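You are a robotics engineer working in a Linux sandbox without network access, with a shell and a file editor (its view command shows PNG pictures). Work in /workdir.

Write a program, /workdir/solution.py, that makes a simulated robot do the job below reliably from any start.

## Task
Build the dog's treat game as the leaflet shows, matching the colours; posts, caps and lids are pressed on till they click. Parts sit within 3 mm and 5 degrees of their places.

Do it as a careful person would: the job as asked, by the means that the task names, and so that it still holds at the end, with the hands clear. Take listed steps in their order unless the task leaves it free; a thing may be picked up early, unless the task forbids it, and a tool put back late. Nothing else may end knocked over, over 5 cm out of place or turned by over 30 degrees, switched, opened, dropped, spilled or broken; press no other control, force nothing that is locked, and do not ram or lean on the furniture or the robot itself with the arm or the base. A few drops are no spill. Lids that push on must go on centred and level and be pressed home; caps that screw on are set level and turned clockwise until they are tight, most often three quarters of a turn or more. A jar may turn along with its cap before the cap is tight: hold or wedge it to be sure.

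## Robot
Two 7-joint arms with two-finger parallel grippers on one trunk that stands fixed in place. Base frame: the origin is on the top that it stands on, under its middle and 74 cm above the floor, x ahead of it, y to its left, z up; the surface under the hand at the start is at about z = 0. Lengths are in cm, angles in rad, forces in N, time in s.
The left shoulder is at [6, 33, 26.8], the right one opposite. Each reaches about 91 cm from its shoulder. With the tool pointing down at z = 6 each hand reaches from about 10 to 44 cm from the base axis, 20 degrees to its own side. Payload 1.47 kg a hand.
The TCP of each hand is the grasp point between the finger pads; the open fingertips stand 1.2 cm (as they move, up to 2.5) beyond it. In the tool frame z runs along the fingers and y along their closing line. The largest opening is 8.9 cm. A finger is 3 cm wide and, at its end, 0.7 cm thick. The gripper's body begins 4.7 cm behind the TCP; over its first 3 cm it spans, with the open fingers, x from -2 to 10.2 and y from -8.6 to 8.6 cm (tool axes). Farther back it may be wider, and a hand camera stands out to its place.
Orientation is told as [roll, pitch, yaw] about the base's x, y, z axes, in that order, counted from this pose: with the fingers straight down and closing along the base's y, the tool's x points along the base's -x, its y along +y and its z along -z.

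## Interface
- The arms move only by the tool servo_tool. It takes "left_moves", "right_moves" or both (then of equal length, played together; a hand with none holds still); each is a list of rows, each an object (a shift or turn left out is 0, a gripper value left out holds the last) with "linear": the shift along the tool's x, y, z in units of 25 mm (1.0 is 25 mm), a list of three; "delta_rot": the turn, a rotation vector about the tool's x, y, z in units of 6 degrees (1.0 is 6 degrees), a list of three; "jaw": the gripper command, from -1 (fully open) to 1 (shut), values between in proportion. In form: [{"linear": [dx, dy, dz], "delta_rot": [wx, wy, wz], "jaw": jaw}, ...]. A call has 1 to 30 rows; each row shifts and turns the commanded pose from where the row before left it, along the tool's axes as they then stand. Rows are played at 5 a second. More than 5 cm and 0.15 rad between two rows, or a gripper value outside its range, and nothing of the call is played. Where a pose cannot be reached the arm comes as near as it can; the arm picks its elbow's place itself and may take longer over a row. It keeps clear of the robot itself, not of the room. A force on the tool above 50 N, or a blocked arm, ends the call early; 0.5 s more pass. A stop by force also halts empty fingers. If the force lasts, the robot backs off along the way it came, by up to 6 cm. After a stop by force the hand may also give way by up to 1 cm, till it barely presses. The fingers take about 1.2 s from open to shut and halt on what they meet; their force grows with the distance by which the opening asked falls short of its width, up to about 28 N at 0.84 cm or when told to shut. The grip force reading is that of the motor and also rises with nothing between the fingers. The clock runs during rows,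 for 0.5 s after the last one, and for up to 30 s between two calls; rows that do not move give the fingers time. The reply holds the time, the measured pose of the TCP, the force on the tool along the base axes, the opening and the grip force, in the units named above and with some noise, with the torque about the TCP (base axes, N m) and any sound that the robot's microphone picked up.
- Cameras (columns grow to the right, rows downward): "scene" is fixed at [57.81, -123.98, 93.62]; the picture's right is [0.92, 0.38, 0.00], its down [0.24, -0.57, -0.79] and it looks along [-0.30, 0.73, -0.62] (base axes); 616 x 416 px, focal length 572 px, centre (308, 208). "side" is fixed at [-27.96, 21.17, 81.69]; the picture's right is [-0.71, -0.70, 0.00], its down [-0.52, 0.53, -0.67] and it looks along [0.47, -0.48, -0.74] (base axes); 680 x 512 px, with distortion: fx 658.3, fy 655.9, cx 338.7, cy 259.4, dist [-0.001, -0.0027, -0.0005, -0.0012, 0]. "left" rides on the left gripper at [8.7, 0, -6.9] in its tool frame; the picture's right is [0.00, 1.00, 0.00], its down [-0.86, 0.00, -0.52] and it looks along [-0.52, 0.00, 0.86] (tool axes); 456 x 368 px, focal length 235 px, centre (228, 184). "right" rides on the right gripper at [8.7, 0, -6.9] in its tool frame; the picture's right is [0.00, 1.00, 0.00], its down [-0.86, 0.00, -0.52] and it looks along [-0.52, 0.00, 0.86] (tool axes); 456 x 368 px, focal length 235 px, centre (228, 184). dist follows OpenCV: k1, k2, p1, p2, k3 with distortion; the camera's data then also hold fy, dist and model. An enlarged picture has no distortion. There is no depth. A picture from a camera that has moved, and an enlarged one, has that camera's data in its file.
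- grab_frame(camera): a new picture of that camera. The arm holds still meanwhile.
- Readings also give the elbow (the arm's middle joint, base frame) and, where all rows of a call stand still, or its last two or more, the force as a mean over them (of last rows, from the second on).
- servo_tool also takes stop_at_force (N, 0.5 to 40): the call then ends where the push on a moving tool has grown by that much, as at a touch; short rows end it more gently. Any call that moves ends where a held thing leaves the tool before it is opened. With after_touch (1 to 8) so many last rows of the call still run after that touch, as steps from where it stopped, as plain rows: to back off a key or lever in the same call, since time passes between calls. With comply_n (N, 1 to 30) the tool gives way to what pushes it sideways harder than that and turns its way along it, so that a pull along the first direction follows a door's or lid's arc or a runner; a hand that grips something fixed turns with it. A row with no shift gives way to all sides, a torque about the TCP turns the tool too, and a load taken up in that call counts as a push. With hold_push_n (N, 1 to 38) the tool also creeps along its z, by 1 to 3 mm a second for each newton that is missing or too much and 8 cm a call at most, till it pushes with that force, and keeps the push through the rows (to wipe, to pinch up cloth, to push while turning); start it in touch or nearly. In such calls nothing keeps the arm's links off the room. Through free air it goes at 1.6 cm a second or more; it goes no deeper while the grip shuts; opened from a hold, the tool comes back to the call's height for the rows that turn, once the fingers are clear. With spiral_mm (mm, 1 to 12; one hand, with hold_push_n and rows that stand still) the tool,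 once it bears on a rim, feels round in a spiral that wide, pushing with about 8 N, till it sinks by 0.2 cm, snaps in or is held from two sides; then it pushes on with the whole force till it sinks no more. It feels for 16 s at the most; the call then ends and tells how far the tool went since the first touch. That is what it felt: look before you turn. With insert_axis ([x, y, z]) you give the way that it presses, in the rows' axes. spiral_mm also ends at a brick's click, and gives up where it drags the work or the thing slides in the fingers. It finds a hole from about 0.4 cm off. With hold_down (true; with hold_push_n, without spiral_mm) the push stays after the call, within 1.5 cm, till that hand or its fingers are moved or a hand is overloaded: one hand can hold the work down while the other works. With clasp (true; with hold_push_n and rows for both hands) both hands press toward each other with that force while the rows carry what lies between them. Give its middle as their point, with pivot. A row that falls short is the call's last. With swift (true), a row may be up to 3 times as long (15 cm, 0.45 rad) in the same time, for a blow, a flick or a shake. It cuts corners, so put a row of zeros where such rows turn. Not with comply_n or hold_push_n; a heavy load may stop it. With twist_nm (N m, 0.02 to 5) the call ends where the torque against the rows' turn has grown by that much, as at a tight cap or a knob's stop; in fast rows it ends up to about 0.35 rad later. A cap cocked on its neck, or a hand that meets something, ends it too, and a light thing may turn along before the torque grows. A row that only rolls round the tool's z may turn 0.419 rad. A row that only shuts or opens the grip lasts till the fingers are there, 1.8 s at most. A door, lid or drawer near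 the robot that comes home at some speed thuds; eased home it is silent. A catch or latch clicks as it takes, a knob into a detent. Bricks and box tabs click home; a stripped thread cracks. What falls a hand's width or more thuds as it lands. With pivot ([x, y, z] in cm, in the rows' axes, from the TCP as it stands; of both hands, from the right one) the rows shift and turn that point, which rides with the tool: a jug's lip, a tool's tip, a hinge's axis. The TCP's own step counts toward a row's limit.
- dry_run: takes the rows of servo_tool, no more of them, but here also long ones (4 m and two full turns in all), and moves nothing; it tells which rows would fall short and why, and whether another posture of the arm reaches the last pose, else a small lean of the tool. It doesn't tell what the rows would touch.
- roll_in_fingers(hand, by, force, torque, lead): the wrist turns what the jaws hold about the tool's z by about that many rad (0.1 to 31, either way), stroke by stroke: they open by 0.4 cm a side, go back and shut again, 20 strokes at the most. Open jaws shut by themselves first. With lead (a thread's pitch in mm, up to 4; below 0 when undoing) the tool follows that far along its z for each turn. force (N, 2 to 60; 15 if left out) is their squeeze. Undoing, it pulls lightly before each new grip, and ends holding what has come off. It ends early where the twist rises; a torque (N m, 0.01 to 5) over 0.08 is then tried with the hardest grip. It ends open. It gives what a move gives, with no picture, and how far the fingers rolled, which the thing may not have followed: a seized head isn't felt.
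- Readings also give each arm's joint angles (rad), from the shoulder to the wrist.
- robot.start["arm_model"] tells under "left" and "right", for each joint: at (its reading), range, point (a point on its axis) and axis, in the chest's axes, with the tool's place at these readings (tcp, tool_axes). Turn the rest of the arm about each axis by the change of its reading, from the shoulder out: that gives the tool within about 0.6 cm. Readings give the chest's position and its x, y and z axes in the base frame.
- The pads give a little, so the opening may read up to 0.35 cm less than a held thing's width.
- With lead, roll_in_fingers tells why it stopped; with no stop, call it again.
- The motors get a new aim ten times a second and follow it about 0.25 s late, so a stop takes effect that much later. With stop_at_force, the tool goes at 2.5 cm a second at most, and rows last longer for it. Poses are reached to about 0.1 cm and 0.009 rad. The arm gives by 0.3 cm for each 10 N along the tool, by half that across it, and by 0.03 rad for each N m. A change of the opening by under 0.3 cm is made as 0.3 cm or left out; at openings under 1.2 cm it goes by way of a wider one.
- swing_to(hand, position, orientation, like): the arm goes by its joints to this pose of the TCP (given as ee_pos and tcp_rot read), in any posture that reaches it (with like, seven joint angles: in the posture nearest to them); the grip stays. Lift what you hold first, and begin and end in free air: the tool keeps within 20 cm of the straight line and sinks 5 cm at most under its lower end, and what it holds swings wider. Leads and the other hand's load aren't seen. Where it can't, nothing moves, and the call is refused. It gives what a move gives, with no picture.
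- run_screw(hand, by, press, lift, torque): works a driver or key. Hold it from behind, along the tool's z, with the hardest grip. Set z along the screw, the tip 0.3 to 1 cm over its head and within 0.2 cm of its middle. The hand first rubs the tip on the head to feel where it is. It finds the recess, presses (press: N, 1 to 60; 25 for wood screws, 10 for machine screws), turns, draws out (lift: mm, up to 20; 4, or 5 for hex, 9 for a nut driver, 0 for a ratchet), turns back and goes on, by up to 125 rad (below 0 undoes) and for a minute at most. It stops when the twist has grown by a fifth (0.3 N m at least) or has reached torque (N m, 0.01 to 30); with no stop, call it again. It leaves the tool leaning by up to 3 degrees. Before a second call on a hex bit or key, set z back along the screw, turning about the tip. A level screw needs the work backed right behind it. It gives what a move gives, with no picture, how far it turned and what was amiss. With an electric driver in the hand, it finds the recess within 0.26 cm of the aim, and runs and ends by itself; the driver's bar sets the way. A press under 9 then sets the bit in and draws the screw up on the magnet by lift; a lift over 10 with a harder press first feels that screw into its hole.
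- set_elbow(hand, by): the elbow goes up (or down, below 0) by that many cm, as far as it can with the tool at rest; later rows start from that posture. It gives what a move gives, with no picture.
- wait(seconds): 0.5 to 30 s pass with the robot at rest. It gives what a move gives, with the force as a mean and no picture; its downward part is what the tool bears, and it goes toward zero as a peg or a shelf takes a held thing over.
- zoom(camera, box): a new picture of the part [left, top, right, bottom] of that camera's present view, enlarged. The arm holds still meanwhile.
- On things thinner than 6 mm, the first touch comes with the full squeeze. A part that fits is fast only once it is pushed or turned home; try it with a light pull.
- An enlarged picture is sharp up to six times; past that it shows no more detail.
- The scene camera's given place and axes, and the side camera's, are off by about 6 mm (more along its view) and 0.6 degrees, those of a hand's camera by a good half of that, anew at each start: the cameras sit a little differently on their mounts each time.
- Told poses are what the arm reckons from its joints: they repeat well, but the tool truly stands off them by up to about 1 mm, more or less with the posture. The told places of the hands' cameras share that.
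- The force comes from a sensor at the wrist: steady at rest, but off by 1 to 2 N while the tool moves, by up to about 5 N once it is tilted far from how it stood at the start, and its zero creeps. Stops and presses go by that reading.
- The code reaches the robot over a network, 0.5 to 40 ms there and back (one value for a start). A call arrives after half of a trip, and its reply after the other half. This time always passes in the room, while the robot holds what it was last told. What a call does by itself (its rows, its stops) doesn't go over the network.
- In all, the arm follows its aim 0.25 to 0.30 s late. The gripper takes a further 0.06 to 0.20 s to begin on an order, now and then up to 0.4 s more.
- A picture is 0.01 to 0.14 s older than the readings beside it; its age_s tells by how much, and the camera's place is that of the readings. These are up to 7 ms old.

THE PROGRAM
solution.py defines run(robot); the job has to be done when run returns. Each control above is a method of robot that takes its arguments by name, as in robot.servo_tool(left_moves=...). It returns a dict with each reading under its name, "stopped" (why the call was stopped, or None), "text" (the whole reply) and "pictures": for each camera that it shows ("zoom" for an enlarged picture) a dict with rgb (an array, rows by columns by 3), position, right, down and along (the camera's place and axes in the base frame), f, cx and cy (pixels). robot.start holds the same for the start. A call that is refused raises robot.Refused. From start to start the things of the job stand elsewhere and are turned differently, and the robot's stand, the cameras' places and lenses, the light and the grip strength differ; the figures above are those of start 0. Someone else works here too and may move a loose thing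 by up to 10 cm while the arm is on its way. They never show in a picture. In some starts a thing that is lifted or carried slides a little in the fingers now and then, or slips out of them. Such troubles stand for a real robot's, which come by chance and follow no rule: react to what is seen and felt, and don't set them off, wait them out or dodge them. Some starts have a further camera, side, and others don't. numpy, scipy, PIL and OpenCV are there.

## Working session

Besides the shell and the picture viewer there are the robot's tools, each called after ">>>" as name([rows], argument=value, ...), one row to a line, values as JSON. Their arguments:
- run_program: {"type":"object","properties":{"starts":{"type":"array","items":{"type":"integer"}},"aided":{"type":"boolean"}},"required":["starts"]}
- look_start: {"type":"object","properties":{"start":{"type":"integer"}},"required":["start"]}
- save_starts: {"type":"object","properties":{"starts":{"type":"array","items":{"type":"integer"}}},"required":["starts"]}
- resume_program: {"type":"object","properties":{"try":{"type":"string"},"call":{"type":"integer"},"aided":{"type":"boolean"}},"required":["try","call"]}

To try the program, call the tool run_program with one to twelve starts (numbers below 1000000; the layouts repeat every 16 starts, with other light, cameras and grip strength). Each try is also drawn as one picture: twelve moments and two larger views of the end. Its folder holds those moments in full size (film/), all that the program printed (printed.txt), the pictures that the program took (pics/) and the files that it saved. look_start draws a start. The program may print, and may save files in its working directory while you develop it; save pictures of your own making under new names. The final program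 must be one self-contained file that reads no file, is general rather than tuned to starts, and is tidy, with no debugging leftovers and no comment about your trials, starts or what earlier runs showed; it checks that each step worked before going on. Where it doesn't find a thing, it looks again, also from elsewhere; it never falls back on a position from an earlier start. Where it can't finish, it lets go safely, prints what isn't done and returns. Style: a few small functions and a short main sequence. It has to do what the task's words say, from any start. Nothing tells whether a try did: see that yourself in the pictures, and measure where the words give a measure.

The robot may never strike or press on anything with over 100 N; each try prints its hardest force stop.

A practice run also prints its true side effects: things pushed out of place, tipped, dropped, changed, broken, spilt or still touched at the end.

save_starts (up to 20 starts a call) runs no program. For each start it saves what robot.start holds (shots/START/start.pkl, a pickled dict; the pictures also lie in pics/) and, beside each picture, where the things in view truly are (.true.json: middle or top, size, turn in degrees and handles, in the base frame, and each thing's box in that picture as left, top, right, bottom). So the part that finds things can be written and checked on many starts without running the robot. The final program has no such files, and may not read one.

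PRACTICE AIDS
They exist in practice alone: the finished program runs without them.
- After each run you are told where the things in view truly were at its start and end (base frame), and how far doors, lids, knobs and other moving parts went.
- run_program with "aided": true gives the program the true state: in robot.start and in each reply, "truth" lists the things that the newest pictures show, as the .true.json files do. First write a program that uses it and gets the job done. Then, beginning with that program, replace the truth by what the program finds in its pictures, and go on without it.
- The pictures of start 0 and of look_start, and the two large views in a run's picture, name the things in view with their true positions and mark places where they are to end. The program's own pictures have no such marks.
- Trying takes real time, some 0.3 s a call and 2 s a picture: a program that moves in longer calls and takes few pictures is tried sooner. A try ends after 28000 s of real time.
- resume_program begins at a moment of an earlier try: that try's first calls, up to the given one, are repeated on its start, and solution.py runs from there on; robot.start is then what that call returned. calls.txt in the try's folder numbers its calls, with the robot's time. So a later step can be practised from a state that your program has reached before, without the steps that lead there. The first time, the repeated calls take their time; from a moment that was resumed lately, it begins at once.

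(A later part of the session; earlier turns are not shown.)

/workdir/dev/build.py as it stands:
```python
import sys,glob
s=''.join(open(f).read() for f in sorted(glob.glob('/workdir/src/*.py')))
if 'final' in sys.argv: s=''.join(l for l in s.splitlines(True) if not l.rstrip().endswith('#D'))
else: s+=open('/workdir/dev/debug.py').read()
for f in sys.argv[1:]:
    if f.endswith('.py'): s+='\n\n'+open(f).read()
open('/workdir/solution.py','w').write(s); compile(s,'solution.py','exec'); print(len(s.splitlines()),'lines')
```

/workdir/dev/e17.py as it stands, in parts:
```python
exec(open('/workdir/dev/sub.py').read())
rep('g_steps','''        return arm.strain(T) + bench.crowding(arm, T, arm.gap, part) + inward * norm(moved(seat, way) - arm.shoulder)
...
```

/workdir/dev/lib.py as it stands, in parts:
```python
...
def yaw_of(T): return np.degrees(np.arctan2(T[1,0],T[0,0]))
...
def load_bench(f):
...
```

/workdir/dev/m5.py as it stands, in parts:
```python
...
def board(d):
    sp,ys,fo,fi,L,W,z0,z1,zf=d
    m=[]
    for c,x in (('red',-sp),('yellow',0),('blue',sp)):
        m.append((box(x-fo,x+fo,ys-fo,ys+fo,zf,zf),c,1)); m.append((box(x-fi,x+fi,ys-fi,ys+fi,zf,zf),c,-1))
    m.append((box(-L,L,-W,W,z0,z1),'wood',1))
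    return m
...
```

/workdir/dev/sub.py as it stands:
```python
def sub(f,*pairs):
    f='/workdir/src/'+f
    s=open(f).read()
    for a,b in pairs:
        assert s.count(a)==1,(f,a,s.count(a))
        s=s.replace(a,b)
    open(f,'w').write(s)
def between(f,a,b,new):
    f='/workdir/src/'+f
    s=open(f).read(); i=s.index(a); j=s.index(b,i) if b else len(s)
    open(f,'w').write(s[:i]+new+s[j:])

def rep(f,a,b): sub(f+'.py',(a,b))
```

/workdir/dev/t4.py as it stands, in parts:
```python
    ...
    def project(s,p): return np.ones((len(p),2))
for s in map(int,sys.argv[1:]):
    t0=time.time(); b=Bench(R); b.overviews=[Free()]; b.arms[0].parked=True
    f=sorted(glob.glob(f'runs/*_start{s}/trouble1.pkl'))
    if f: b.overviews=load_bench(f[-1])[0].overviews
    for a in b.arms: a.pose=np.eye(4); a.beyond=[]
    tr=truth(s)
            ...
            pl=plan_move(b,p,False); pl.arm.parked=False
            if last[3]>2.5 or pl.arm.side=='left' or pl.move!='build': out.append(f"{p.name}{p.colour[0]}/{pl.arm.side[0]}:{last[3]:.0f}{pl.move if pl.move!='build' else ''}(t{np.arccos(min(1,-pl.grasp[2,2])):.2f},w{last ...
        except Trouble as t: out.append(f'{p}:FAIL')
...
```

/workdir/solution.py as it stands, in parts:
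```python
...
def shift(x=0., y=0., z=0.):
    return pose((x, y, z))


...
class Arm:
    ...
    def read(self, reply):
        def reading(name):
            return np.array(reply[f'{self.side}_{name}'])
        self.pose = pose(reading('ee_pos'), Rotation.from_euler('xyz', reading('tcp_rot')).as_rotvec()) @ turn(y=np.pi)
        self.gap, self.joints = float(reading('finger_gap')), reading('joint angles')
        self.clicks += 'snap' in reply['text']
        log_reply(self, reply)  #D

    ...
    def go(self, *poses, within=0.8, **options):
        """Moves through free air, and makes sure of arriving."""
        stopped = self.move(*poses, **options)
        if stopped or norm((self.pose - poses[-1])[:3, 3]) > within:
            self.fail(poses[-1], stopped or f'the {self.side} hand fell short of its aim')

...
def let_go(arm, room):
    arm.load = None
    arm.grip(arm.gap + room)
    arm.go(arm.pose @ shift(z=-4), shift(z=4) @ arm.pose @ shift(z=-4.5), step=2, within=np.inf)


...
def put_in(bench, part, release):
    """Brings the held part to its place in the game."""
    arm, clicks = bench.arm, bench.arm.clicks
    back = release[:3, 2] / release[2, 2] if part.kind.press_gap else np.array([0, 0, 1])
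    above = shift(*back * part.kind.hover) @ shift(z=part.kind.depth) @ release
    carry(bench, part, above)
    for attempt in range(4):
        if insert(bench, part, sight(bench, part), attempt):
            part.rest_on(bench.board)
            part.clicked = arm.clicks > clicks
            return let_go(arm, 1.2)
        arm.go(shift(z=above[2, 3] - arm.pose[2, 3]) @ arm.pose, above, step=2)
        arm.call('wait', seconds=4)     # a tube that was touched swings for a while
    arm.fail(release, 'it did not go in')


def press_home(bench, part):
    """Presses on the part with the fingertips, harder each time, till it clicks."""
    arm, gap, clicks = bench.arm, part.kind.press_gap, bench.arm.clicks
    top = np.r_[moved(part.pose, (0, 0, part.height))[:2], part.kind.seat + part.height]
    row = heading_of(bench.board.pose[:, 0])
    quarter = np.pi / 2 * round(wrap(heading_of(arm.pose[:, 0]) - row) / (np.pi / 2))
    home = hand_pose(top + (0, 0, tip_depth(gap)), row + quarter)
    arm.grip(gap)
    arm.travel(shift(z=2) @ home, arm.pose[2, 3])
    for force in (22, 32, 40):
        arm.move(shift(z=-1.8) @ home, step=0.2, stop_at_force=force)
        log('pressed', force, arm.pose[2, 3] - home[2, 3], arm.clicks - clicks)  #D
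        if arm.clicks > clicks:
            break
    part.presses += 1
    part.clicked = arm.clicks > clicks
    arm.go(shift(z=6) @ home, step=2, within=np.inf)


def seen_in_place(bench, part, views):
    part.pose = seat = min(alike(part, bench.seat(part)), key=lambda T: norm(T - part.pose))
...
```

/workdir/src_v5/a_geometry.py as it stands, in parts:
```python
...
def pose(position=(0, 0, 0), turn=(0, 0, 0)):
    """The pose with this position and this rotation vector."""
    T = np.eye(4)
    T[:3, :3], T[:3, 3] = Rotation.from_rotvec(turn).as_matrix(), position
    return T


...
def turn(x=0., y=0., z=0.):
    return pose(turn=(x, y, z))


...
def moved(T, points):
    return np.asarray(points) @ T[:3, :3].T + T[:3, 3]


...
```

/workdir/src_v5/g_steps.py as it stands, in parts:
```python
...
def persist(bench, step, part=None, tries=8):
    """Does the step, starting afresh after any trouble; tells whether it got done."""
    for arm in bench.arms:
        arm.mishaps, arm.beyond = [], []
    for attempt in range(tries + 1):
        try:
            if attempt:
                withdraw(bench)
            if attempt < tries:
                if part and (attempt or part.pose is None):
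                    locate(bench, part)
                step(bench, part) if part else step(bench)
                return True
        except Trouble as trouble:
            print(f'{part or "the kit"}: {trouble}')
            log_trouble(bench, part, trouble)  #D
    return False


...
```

```bash
cd /workdir && n=$(grep -n "===== orange lid" runs/037_start109/log.txt | head -1 | cut -d: -f1); sed -n "$n,\$p" runs/037_start109/log.txt | grep -v -E "search|orient|^find" | cut -c1-200 | head -62; grep TROUBLE runs/037_start109/log.txt
```

```text
===== orange lid
plan orange lid right 1.24 build [55.55  0.9   2.58  0.25 -0.   -0.  ] [28.63  0.58 15.54  0.97 -0.   -0.  ]
fit#49 t=502.5 orange lid 1.00 [40.39 10.69  0.94] 6.43
plan orange lid right -8.76 build [55.6   0.9   2.7   0.26 -0.   -0.  ] [28.63  0.58 15.54  0.97 -0.   -0.  ]
last look 1.00 0.08
carry 20.58
fit#50 t=522.2 orange lid 0.94 [ 29.97 -17.25  23.06] 28.81 [-0.05 -0.    2.65][  0.05   0.22 -59.8 ] [-0.02 -0.01  2.55][  0.12   0.19 -59.89]
fit#51 t=522.2 board 0.97 [ 25.89 -21.97   1.43] -91.42
fit#52 t=522.2 tube 0.73 [ 29.96 -17.19   9.06] -91.17 [-0.08 -0.07  0.02][-0.47 -0.09  0.24]
over [-1.  0.  0.] [-2.35 -0.14  6.28] [-0.11 -6.27  0.01]
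dipped [-1.  0.  0.] [-1.54 -0.14 -2.32] [-0.11 -6.27  0.01]
righted [-1.  0.  0.] [ 0.83  0.32 -2.19] [-0.29  0.21  0.  ]
lowered [-1.  0.  0.] [-0.32  0.63 -8.73] [ 0.29  0.09 -0.  ]
   ! t=535.1  ['heard: snap']
pressed 22 0.13 0
pressed 32 0.22 0
pressed 40 0.16 0
fit#53 t=552.0 board 0.94 [ 25.87 -21.99   1.48] -91.43
fit#54 t=552.0 orange lid 1.00 [ 30.   -17.15  14.06] 28.17
error orange lid [0.1  0.1  0.27] [ 0.45  0.72 -0.41]
TROUBLE 1 t=552.0 orange lid it did not click
fit#55 t=564.5 board 0.95 [ 25.9  -21.99   1.48] -91.49
fit#56 t=578.8 orange lid 0.96 [ 30.06 -17.25  13.93] -91.51 [ 30.03 -17.25  13.18][ -1.94   1.94 -91.49]
error orange lid [-0.03  0.06  0.14] [-0.07  0.05 -0.02]
===== orange lid
pressed 22 0.16 0
pressed 32 0.15 0
pressed 40 0.13 0
fit#57 t=597.4 board 0.96 [ 25.9  -21.98   1.48] -91.44
fit#58 t=597.4 orange lid 1.00 [ 30.04 -17.08  14.06] -91.42
error orange lid [-0.22  0.05  0.26] [0.31 0.01 0.02]
TROUBLE 2 t=597.4 orange lid it did not click
fit#59 t=609.9 board 0.93 [ 25.89 -22.01   1.5 ] -91.49
fit#60 t=623.9 orange lid 0.96 [ 30.09 -17.16  13.94] -93.23 [ 30.08 -17.16  13.19][ -0.72   0.59 -93.23]
error orange lid [-0.14  0.09  0.14] [-0.1   0.05 -1.75]
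===== orange lid
pressed 22 0.17 0
pressed 32 0.19 0
pressed 40 0.13 0
fit#61 t=641.4 board 0.96 [ 25.89 -21.98   1.46] -91.40
fit#62 t=641.4 orange lid 1.00 [ 30.12 -17.    14.02] -91.82
error orange lid [-0.29  0.14  0.25] [-0.72 -0.01 -0.42]
===== orange lid
plan orange lid right 1.38 build [50.04  0.79  2.68 -0.18 -0.    0.  ] [24.52  0.25 15.53  1.29 -0.   -0.  ]
fit#63 t=651.2 orange lid 0.98 [41.39  2.35  0.92] 1.26
plan orange lid right -8.61 build [50.02  0.78  2.68 -0.24 -0.    0.  ] [24.52  0.25 15.53  1.29 -0.   -0.  ]
last look 0.99 0.06
carry 20.57
fit#64 t=669.9 orange lid 0.91 [ 29.78 -26.85  23.18] 58.15 [ 0.02 -0.    2.56][  0.01   0.47 -30.17] [ 0.08 -0.01  2.46][  0.16   0.09 -30.23]
fit#65 t=669.9 board 0.96 [ 25.87 -21.99   1.44] -91.35
fit#66 t=669.9 tube 0.70 [ 29.72 -27.     9.06] -91.32 [ 0.14 -0.05  0.02][-0.3  -0.28  0.02]
over [-1.  0.  0.] [-2.01  0.62  4.97] [ 0.04 -6.4  -0.45]
dipped [-1.  0.  0.] [-2.31  0.57 -1.53] [-0.05 -6.4   0.06]
righted [-1.  0.  0.] [ 1.13 -0.1  -1.47] [0.1  0.42 0.28]
lowered [-1.  0.  0.] [ 0.3   0.97 -8.63] [ 0.1   0.02 -0.23]
   ! t=692.4 stopped in row 17 (right hand): the force on the tool changed by as much as was asked; the commanded pose now  ['heard: snap']
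pressed 22 0.00 1
fit#67 t=694.9 board 0.94 [ 25.87 -21.94   1.49] -91.31
fit#68 t=694.9 orange lid 1.00 [ 29.8  -26.94  13.93] 59.52
error orange lid [-0.05 -0.11  0.14] [0.44 0.34 0.82]
===== green cup
plan green cup right 0.92 build [34.49 -0.76  5.77  0.05  0.    0.  ] [26.06  0.92  7.68  1.54 -0.   -0.  ]
TROUBLE 1 t=552.0 orange lid it did not click
TROUBLE 2 t=597.4 orange lid it did not click
TROUBLE 3 t=821.0 green cup it is not where it was
TROUBLE 4 t=935.9 None the right hand fell short of its aim
```

```bash
cd /workdir && for d in runs/034_start* runs/037_start*; do grep -h -B1 "left the tool" $d/moves.txt | grep -v "^--" | sed 's/ q=.*\] el=\[[^]]*\]//' | cut -c1-110 | paste - - | sed "s|^|${d#runs/} |" | sed 's/F=\[[^]]*\]//g'; done
```

```text
034_start80 t=580.1 right p=[45.36, -0.28, 2.71]  gap=5.04  []	t=581.9 right p=[45.27, -0.3, 5.78]  gap=2.73 stopped in row 3 (right hand): the held thing l
034_start91 t=107.5 right p=[16.96, 5.38, 11.34]  gap=3.01  []	t=109.6 right p=[17.09, 5.7, 14.92]  gap=0.0 stopped in row 4 (right hand): the held thing
034_start91 t=702.1 right p=[41.4, -59.54, 5.61]  gap=1.89  []	t=703.9 right p=[41.48, -59.59, 8.64]  gap=0.0 stopped in row 4 (right hand): the held thin
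034_start95 t=333.0 right p=[8.43, -62.7, 11.93]  gap=4.39  []	t=334.5 right p=[8.4, -62.69, 26.17]  gap=1.99 stopped in row 5 (right hand): the held thing 
037_start103 t=281.5 right p=[22.01, -62.64, 11.97]  gap=4.39  []	t=283.2 right p=[22.09, -62.67, 26.15]  gap=2.96 stopped in row 5 (right hand): the held thi
037_start103 t=691.0 right p=[44.74, -3.41, 5.74]  gap=5.04  []	t=693.3 right p=[44.76, -3.35, 32.21]  gap=0.6 stopped in row 8 (right hand): the held thin
037_start108 t=109.7 right p=[10.0, 0.23, 28.63]  gap=3.0  []	t=111.0 right p=[18.49, -4.4, 28.65]  gap=0.0 stopped in row 5 (right hand): the held thin
037_start110 t=115.9 right p=[12.33, 9.89, 28.66]  gap=3.01  []	t=118.0 right p=[23.29, -1.02, 28.54]  gap=0.0 stopped in row 9 (right hand): the held thi
037_start116 t=479.9 right p=[34.18, -6.05, 5.6]  gap=3.8  []	t=481.3 right p=[34.18, -6.09, 16.3]  gap=0.0 stopped in row 4 (right hand): the held thing 
037_start116 t=822.7 right p=[30.28, -55.67, 32.98]  gap=1.88  []	t=824.8 right p=[28.46, -45.76, 33.03]  gap=0.0 stopped in row 9 (right hand): the held thin
037_start116 t=883.1 right p=[37.5, -50.6, 23.84]  gap=1.84  []	t=885.0 right p=[32.29, -44.54, 23.88]  gap=0.0 stopped in row 8 (right hand): the held thin
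037_start96 t=309.4 right p=[8.78, -61.94, 33.03]  gap=4.28  []	t=311.0 right p=[15.99, -59.41, 32.93]  gap=2.27 stopped in row 6 (right hand): the held thin
```

```bash
cd /workdir && awk -F'[= ]' '$2>524 && $2<552' runs/037_start109/moves.txt | sed 's/ q=.*\] el=\[[^]]*\]//' | cut -c1-200; echo; awk -F'[= ]' '$2>680 && $2<694' runs/037_start109/moves.txt | sed 's/ q=.*\] el=\[[^]]*\]//' | cut -c1-150; echo;  awk -F'[= ]' '$2>925 && $2<950' runs/037_start109/moves.txt | cut -c1-300; grep -h -c "left the tool" runs/01[0-9]_*/moves.txt runs/020*/moves.txt | tr '\n' ' '; grep -l "" runs/01[0-9]_*/moves.txt runs/020*/moves.txt | sed 's/runs.//;s/.moves.txt//' | tr '\n' ' '
```

```text
t=524.5 right p=[30.0, -16.55, 18.96] F=[-0.8, 0.1, -0.4] gap=5.04  []
t=525.8 right p=[29.98, -16.61, 17.54] F=[-0.6, -0.1, -0.4] gap=5.04  []
t=528.5 right p=[29.98, -16.69, 16.68] F=[-0.8, 0.0, -0.1] gap=5.04 stopped in row 11 (right hand): the force on the tool changed by as much as was asked; the commanded pose now lies on the row's line
t=531.1 right p=[30.02, -17.24, 16.46] F=[-1.0, 0.1, -0.5] gap=5.04  []
t=533.1 right p=[30.03, -17.12, 15.81] F=[-3.3, -2.0, 11.3] gap=5.04  []
t=535.1 right p=[30.01, -17.13, 15.86] F=[-0.8, -0.1, -0.3] gap=6.25  ['heard: snap']
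t=536.9 right p=[29.77, -17.26, 23.73] F=[-1.1, -0.1, -0.7] gap=6.25  []
t=538.2 right p=[29.78, -17.26, 23.72] F=[-0.8, -0.3, -0.9] gap=2.24  []
t=541.0 right p=[29.99, -17.1, 18.97] F=[-1.2, -0.2, -0.7] gap=2.24  []
t=544.7 right p=[30.09, -17.08, 17.16] F=[-1.2, 0.3, 1.4] gap=2.16 stopped in row 16 (right hand): the force on the tool changed by as much as was asked; the commanded pose now lies on the row's line,
t=547.1 right p=[30.12, -17.13, 17.25] F=[-2.7, 0.4, 3.9] gap=2.24 stopped in row 9 (right hand): the force on the tool changed by as much as was asked; the commanded pose now lies on the row's line, 
t=549.7 right p=[29.97, -17.2, 17.19] F=[-2.1, -1.0, 2.9] gap=2.2 stopped in row 11 (right hand): the force on the tool changed by as much as was asked; the commanded pose now lies on the row's line, 
t=550.9 right p=[29.89, -17.24, 22.96] F=[-1.3, -0.2, -0.5] gap=2.16  []

t=680.7 right p=[29.82, -27.05, 15.73] F=[-3.4, 1.2, 12.2] gap=4.99  []
t=682.7 right p=[29.78, -27.04, 15.77] F=[-0.6, -0.2, -0.2] gap=6.25  []
t=684.2 right p=[29.69, -27.15, 23.7] F=[-0.6, -0.2, -0.5] gap=6.25  []
t=685.8 right p=[29.69, -27.14, 23.58] F=[-0.8, -0.3, -0.4] gap=2.24  []
t=688.6 right p=[29.84, -27.07, 19.01] F=[-0.8, 0.0, -0.4] gap=2.24  []
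t=692.4 right p=[29.88, -26.98, 17.03] F=[-0.4, -0.1, 0.5] gap=2.11 stopped in row 17 (right hand): the force on the tool changed by as much as was as
t=693.8 right p=[29.71, -27.06, 23.04] F=[-0.8, -0.2, -0.3] gap=2.16  []

t=926.0 right p=[40.98, -29.78, 36.02] F=[-0.7, 0.1, -0.4] gap=0.0 q=[0.71, 0.162, -0.817, 1.538, -2.916, -1.541, 2.932] el=[14.79, -30.5, 55.11]  []
t=927.0 right p=[40.98, -29.78, 36.02] F=[-0.4, 0.1, -0.7] gap=0.0 q=[0.71, 0.162, -0.817, 1.538, -2.916, -1.541, 2.932] el=[14.79, -30.5, 55.11]  []
t=931.1 right p=[27.18, -5.2, 36.02] F=[-0.4, 0.1, -0.7] gap=0.0 q=[1.958, 0.227, -1.169, 1.541, -3.051, -1.52, 3.009] el=[7.21, -23.19, 54.91]  []
t=932.2 right p=[27.2, -5.21, 36.02] F=[-0.5, 0.0, -0.7] gap=0.0 q=[1.957, 0.225, -1.169, 1.541, -3.051, -1.52, 3.009] el=[7.3, -23.3, 54.91]  []
t=934.1 right p=[27.2, -5.21, 36.02] F=[-0.4, 0.0, -0.6] gap=0.0 q=[1.957, 0.225, -1.169, 1.541, -3.051, -1.52, 3.009] el=[7.3, -23.3, 54.91]  []
t=935.1 right p=[27.18, -5.21, 40.36] F=[-0.2, -0.1, -0.6] gap=0.0 q=[1.813, 0.243, -1.056, 1.37, -3.047, -1.655, 2.997] el=[8.1, -22.71, 54.62]  []
t=935.9 right p=[27.04, -5.29, 40.55] F=[-0.2, -0.2, -0.5] gap=0.0 q=[1.838, 0.223, -1.059, 1.379, -3.065, -1.648, 3.018] el=[7.99, -23.1, 54.8]  []
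t=937.9 right p=[27.05, -5.29, 40.55] F=[-0.1, 0.0, -0.5] gap=0.0 q=[1.838, 0.225, -1.059, 1.379, -3.065, -1.648, 3.016] el=[7.99, -23.1, 54.8]  []
t=943.8 right p=[28.99, -2.76, 41.98] F=[0.1, -0.3, -0.6] gap=0.0 q=[0.731, -0.29, 0.15, 1.784, 0.044, 1.644, -0.045] el=[2.9, -34.69, 56.41]  []
t=944.6 right p=[29.02, -2.76, 41.99] F=[-0.2, 0.0, -0.6] gap=0.0 q=[0.731, -0.29, 0.15, 1.782, 0.044, 1.644, -0.044] el=[2.9, -34.69, 56.41]  []
0 0 0 0 0 0 1 1 0 0 0 1 0 0 0 1 0 0 1 0 2 0 0 0 1 0 0 0 0 1 0 0 3 0 0 0 0 0 0 0 0 0 0 011_start1 011_start4 012_start1 012_start4 013_start1 014_start0 014_start10 014_start14 014_start2 014_start3 014_start5 014_start6 014_start7 014_start8 014_start9 015_start14 016_start1 016_start14 016_start5 016_start9 017_start0 017_start12 017_start14 017_start3 017_start7 017_start9 018_start10 018_start12 018_start13 018_start14 018_start2 018_start3 018_start7 018_start9 019_start7 020_start50 020_start51 020_start54 020_start55 020_start58 020_start60 020_start61 020_start62 
```

```bash
cd /workdir && grep -h -B2 -A2 "^   ! .*  \['heard: snap" runs/0[123]*/log.txt | cut -c1-120 | head -40; echo; grep -h "^pressed" runs/02*/log.txt runs/03*/log.txt | awk '{print $2, $4, sprintf("%.1f",$3)}' | sort | uniq -c; grep -h "heard" runs/0[123]*/moves.txt | grep -o "heard: [a-z, ]*" | sort | uniq -c
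```

```text
righted [-0.71  0.71  0.  ] [-1.36  1.22 -4.57] [ 0.04  0.28 -0.06]
lowered [-0.71  0.71  0.  ] [  0.96  -0.4  -17.06] [ 0.55 -0.24 -0.12]
   ! t=107.3 stopped in row 16 (right hand): the force on the tool changed by as much as was asked; the commanded pose n
pressed 22 0.03 1
fit#6 t=108.5 board 0.97 [ 30.39 -23.85   1.54] -72.50
--
righted [-0.71  0.71  0.  ] [-1.35  0.91 -3.86] [ 0.05 -0.17 -0.04]
lowered [-0.71  0.71  0.  ] [  0.51   0.18 -17.51] [ 0.45 -0.    0.08]
   ! t=154.2 stopped in row 17 (right hand): the force on the tool changed by as much as was asked; the commanded pose n
pressed 22 0.02 1
fit#11 t=155.4 board 0.99 [ 30.27 -23.83   1.45] -72.69
--
righted [0.71 0.71 0.  ] [ 0.29  1.49 -2.49] [0.05 0.02 0.1 ]
lowered [0.71 0.71 0.  ] [ -0.26  -0.62 -16.81] [ 0.17 -0.21 -0.01]
   ! t=208.0 stopped in row 17 (right hand): the force on the tool changed by as much as was asked; the commanded pose n
pressed 22 0.03 1
fit#17 t=209.2 board 0.97 [ 30.26 -23.81   1.45] -72.80
--
righted [-0.71  0.71  0.  ] [-0.33  0.84 -4.99] [-0.2  -0.07 -0.01]
lowered [-0.71  0.71  0.  ] [  0.18  -0.46 -17.58] [-0.14 -0.07 -0.01]
   ! t=124.1 stopped in row 16 (right hand): the force on the tool changed by as much as was asked; the commanded pose n
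pressed 22 0.06 1
fit#7 t=126.4 board 0.95 [ 30.38 -23.8    1.52] -72.78
--
righted [-0.71  0.71  0.  ] [-1.61 -0.02 -3.39] [-0.5   0.09  0.15]
lowered [-0.71  0.71  0.  ] [  0.22  -0.54 -17.7 ] [ 0.13 -0.15  0.16]
   ! t=174.1 stopped in row 16 (right hand): the force on the tool changed by as much as was asked; the commanded pose n
pressed 22 0.02 1
fit#13 t=176.5 board 0.93 [ 30.38 -23.77   1.5 ] -72.88
--
righted [0.71 0.71 0.  ] [ 0.62 -0.09 -4.46] [-0.49  0.13  0.1 ]
lowered [0.71 0.71 0.  ] [ -0.5   -0.78 -17.39] [0.14 0.13 0.22]
   ! t=233.9 stopped in row 16 (right hand): the force on the tool changed by as much as was asked; the commanded pose n
pressed 22 0.04 1
fit#20 t=236.2 board 0.93 [ 30.35 -23.72   1.48] -72.90
--
dipped [-0.71 -0.71  0.  ] [-1.38 -1.75 -1.8 ] [ 4.74 -4.6  -0.07]
righted [-0.71 -0.71  0.  ] [ 0.38  0.38 -2.01] [ 0.31  0.3  -0.31]
   ! t=357.8 stopped in row 10 (right hand): the force on the tool changed by as much as was asked; the commanded pose n
lowered [-0.71 -0.71  0.  ] [  0.29  -0.07 -11.39] [ 0.19 -0.1   0.1 ]

      1 22 0 -1.8
      9 22 0 0.1
     22 22 0 0.2
      1 22 0 0.8
      1 22 0 1.0
     15 22 1 -0.0
     74 22 1 0.0
    105 22 1 0.1
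      9 22 1 0.2
      1 32 0 -1.7
      1 32 0 0.1
      2 32 0 0.2
      1 32 0 0.8
      1 32 0 1.0
      1 32 1 -0.0
     10 32 1 0.0
     17 32 1 0.1
      1 40 0 -1.9
      2 40 0 0.1
      1 40 0 0.2
      1 40 0 0.7
      1 40 0 0.9
    381 heard: snap
    115 heard: thud
      2 heard: thud, thud
```

```bash
cd /workdir && cat > dev/e18.py <<'EOF'
exec(open('/workdir/dev/sub.py').read())
rep('g_steps','''            part.clicked = arm.clicks > clicks
            return let_go(arm, 1.2)
''','''            let_go(arm, 1.2)
            part.clicked = arm.clicks > clicks
            return
''')
rep('g_steps','''    part.presses += 1
    part.clicked = arm.clicks > clicks
    arm.go(shift(z=6) @ home, step=2, within=np.inf)
''','''    arm.go(shift(z=6) @ home, step=2, within=np.inf)
    part.presses += 1
    part.clicked = arm.clicks > clicks
''')
EOF
python3 dev/e18.py && python3 dev/build.py final && awk 'length>120{print FILENAME": "FNR}' solution.py; grep -n -E "log\b|log_|#D|pickle|open\(|truth" solution.py; python3 - <<'EOF'
import ast,re,collections
s=open('/workdir/solution.py').read(); t=ast.parse(s)
words=collections.Counter(re.findall(r'\w+',s))
for n in ast.walk(t):
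    if isinstance(n,(ast.FunctionDef,ast.ClassDef)) and words[n.name]<2: print('unused def',n.name)
    if isinstance(n,ast.FunctionDef):
        names=[x for x in ast.walk(n) if isinstance(x,ast.Name)]
        loads={x.id for x in names if isinstance(x.ctx,ast.Load)}
        for v in {x.id for x in names if isinstance(x.ctx,ast.Store)}|{a.arg for a in n.args.args}:
            if v not in loads and v not in('_','self'): print('unused var',n.name,v)
        if n.end_lineno-n.lineno>30: print('long',n.name,n.end_lineno-n.lineno)
print(re.findall(r'\n\n\n\n.*',s))
EOF
grep -n "#" solution.py | cut -c1-150 | sed 's/  */ /g' | awk -F'#' '{print $2}' | tr '\n' '|'
```

```text
1391 lines
272:# Typical values of log(red / green) and log(blue / green).
305:        log = np.log(self.rgb + 6)
306:        a, b = log[..., 0] - log[..., 1], log[..., 2] - log[..., 1]
313:        self.maps['pale'] = np.log(self.rgb.min(2) + 10) / 0.3
524:            hollow, *beside = np.log(sample(view.rgb, uv).max(2) + 10)
long fit 37
long search 31
unused def run
unused def __str__
['\n\n\n\n# ---------------------------------------------------------------- the kit and the hand']
 ---------------------------------------------------------------- geometry| ---------------------------------------------------------------- the kit and the hand| A part's frame has its origin in the middle of its foot, z up and x along its slot or pins.| The board's x runs along the row of sockets.| turns about z that leave it the same; 0 for a round one| between the fingers| height down to which the fingertips take it| height of its foot in the finished game| how far it sinks from the first touch to there| from its axis to the edge that goes in first; below 0 if it goes over its mate| from this far above, the camera sees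 it and its place apart| opening of the fingertips that press it home; 0 if it does not click| of the hand that puts it in| its tilt, in degrees, when it has fallen over| whether it shows on a standing thing (True), on a lying one (False)| on the board| once it is built in, its base is the board and it moves with that| its pose when it was last picked up| ---------------------------------------------------------------- seeing| Typical values of log(red / green) and log(blue / green).| the table's known hue takes out the camera's colour cast| 0 where the fingers hide the scene| How far a thing may be off its expected pose: shifts along x, y and z, and turns about them.| ---------------------------------------------------------------- the arms| from the shoulder to the wrist| how far it can swing toward the middle and stay well clear of the trunk| what it holds, and the pose of that in the tool's frame| poses at which something went wrong| poses that turned out to be out of reach| the hand's body and its camera| ---------------------------------------------------------------- what stands where| the cost of a pose in which the hand would touch another thing| the one in use| ---------------------------------------------------------------- planning| the tool's pose at the part| the tool's pose at the part's new place| 'build' it in, 'stand' it on the table, or 'push' or 'drag' it into the open| so that the next turn goes the roomy way| it may lie in a well| ---------------------------------------------------------------- the steps| of a part as its first edge goes in| a tube that was touched swings for a while| so that a move that did not help is not made again|
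```

```bash
cd /workdir && cat > dev/e19.py <<'EOF'
exec(open('/workdir/dev/sub.py').read())
rep('g_steps','except Trouble as trouble:','except (Trouble, bench.robot.Refused) as trouble:')
s=open('/workdir/src/a_geometry.py').read().rstrip('\n')+'\n'; open('/workdir/src/a_geometry.py','w').write(s)
s=open('/workdir/dev/t4.py').read()
s=s.replace("for s in map(int,sys.argv[1:]):\n","for k in range(int(sys.argv[1]),int(sys.argv[2])):\n    rng=np.random.default_rng(k); s=3 if k%3==0 else int(rng.integers(16))\n")
s=s.replace("    if f: b.overviews=load_bench(f[-1])[0].overviews\n","    f=None\n")
s=s.replace("    out=[]\n",'''    out=[]
    c=b.board.pose[:3,3].copy(); J=shift(*c)@pose((*rng.uniform(-2,2,2)*(1+2*(s==3)),0),(0,0,rng.uniform(-0.15,0.15)))@shift(*-c)
    if s==3 and k%2: J=shift(*c)@turn(z=np.pi)@shift(*-c)@J
    for p in b.parts:
        if min(norm(moved(J,p.pose[:3,3])-a.shoulder) for a in b.arms)>16 or s==3: p.pose=J@p.pose
    b.board.pose=J@b.board.pose@turn(z=rng.uniform(-0.15,0.15)); out.append(f'{b.board.pose[:2,3].round()} {yaw_of(b.board.pose):.0f}')
''')
s=s.replace("if last[3]>2.5 or pl.arm.side=='left' or pl.move!='build'","if last[3]>12 or pl.move!='build'")
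open('/workdir/dev/t22.py','w').write(s)
EOF
python3 dev/e19.py && (timeout 560 python3 dev/t22.py 0 24 > /tmp/t4a.txt 2>&1 & timeout 560 python3 dev/t22.py 24 48 > /tmp/t4b.txt 2>&1; wait; cat /tmp/t4a.txt /tmp/t4b.txt)
```

```text
3  [47. -4.] 166 3s
7  [ 26. -25.] -99 7s
13  [ 25. -21.] -97 6s
3  [50.  2.] 9 cupg/r:21stand(t1.05,w0.0) 3s
11  [ 34. -26.] -113 5s
10  [ 25. -23.] -92 8s
3  [46. -3.] 178 lido/r:13stand(t0.45,w-0.0) 3s
15  [ 31. -25.] -86 5s
11  [ 36. -29.] -97 4s
3  [41.  2.] 9 3s
12  [ 23. -22.] -85 7s
2  [ 28. -22.] -97 6s
3  [42.  5.] 171 tubep/l:22stand(t1.05,w0.0) 3s
14  [ 25. -25.] -103 cupg/r:14(t0.90,w-1.6) 8s
2  [ 27. -22.] -74 5s
3  [43. -5.] -8 2s
8  [ 33. -30.] -83 4s
11  [ 33. -28.] -115 5s
3  [44.  2.] 171 tubep/l:13(t0.75,w0.7) 2s
9  [ 32. -25.] -76 4s
14  [ 24. -28.] -93 8s
3  [42. -2.] -1 4s
12  [ 23. -25.] -77 9s
0  [ 28. -28.] -95 7s
3  [43. -2.] -177 4s
8  [ 32. -30.] -93 3s
13  [ 25. -24.] -83 posty/r:22stand(t1.05,w1.3) 9s
3  [43.  1.] -8 3s
10  [ 25. -22.] -97 8s
14  [ 24. -26.] -102 cupg/r:15(t0.90,w1.7) 6s
3  [42. -2.] 177 2s
8  [ 32. -28.] -79 4s
14  [ 24. -27.] -92 7s
3  [46. -2.] 5 2s
1  [ 32. -25.] -71 4s
1  [ 30. -22.] -72 5s
3  [41. -2.] -173 4s
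2  [ 28. -24.] -83 7s
3  [42.  2.] -168 tubep/l:14(t0.75,w0.8) lido/r:13stand(t0.45,w0.0) 3s
3  [45. -1.] -8 5s
8  [ 34. -27.] -86 10s
10  [ 25. -24.] -69 21s
3  [48. -2.] -168 lido/r:17stand(t0.75,w-0.0) 4s
8  [ 32. -31.] -75 5s
10  [ 23. -23.] -79 9s
3  [44. -1.] 12 2s
8  [ 32. -30.] -72 3s
1  [ 32. -24.] -72 3s
```

```bash
cd /workdir && python3 dev/build.py final && rm -rf src_v6 && cp -r src src_v6 && cp solution.py dev/final_v6.py && md5sum solution.py && awk 'length>120' solution.py | wc -l
```

```text
1390 lines
08acc62bca213c944323f2bac514b5c3  solution.py
0
```

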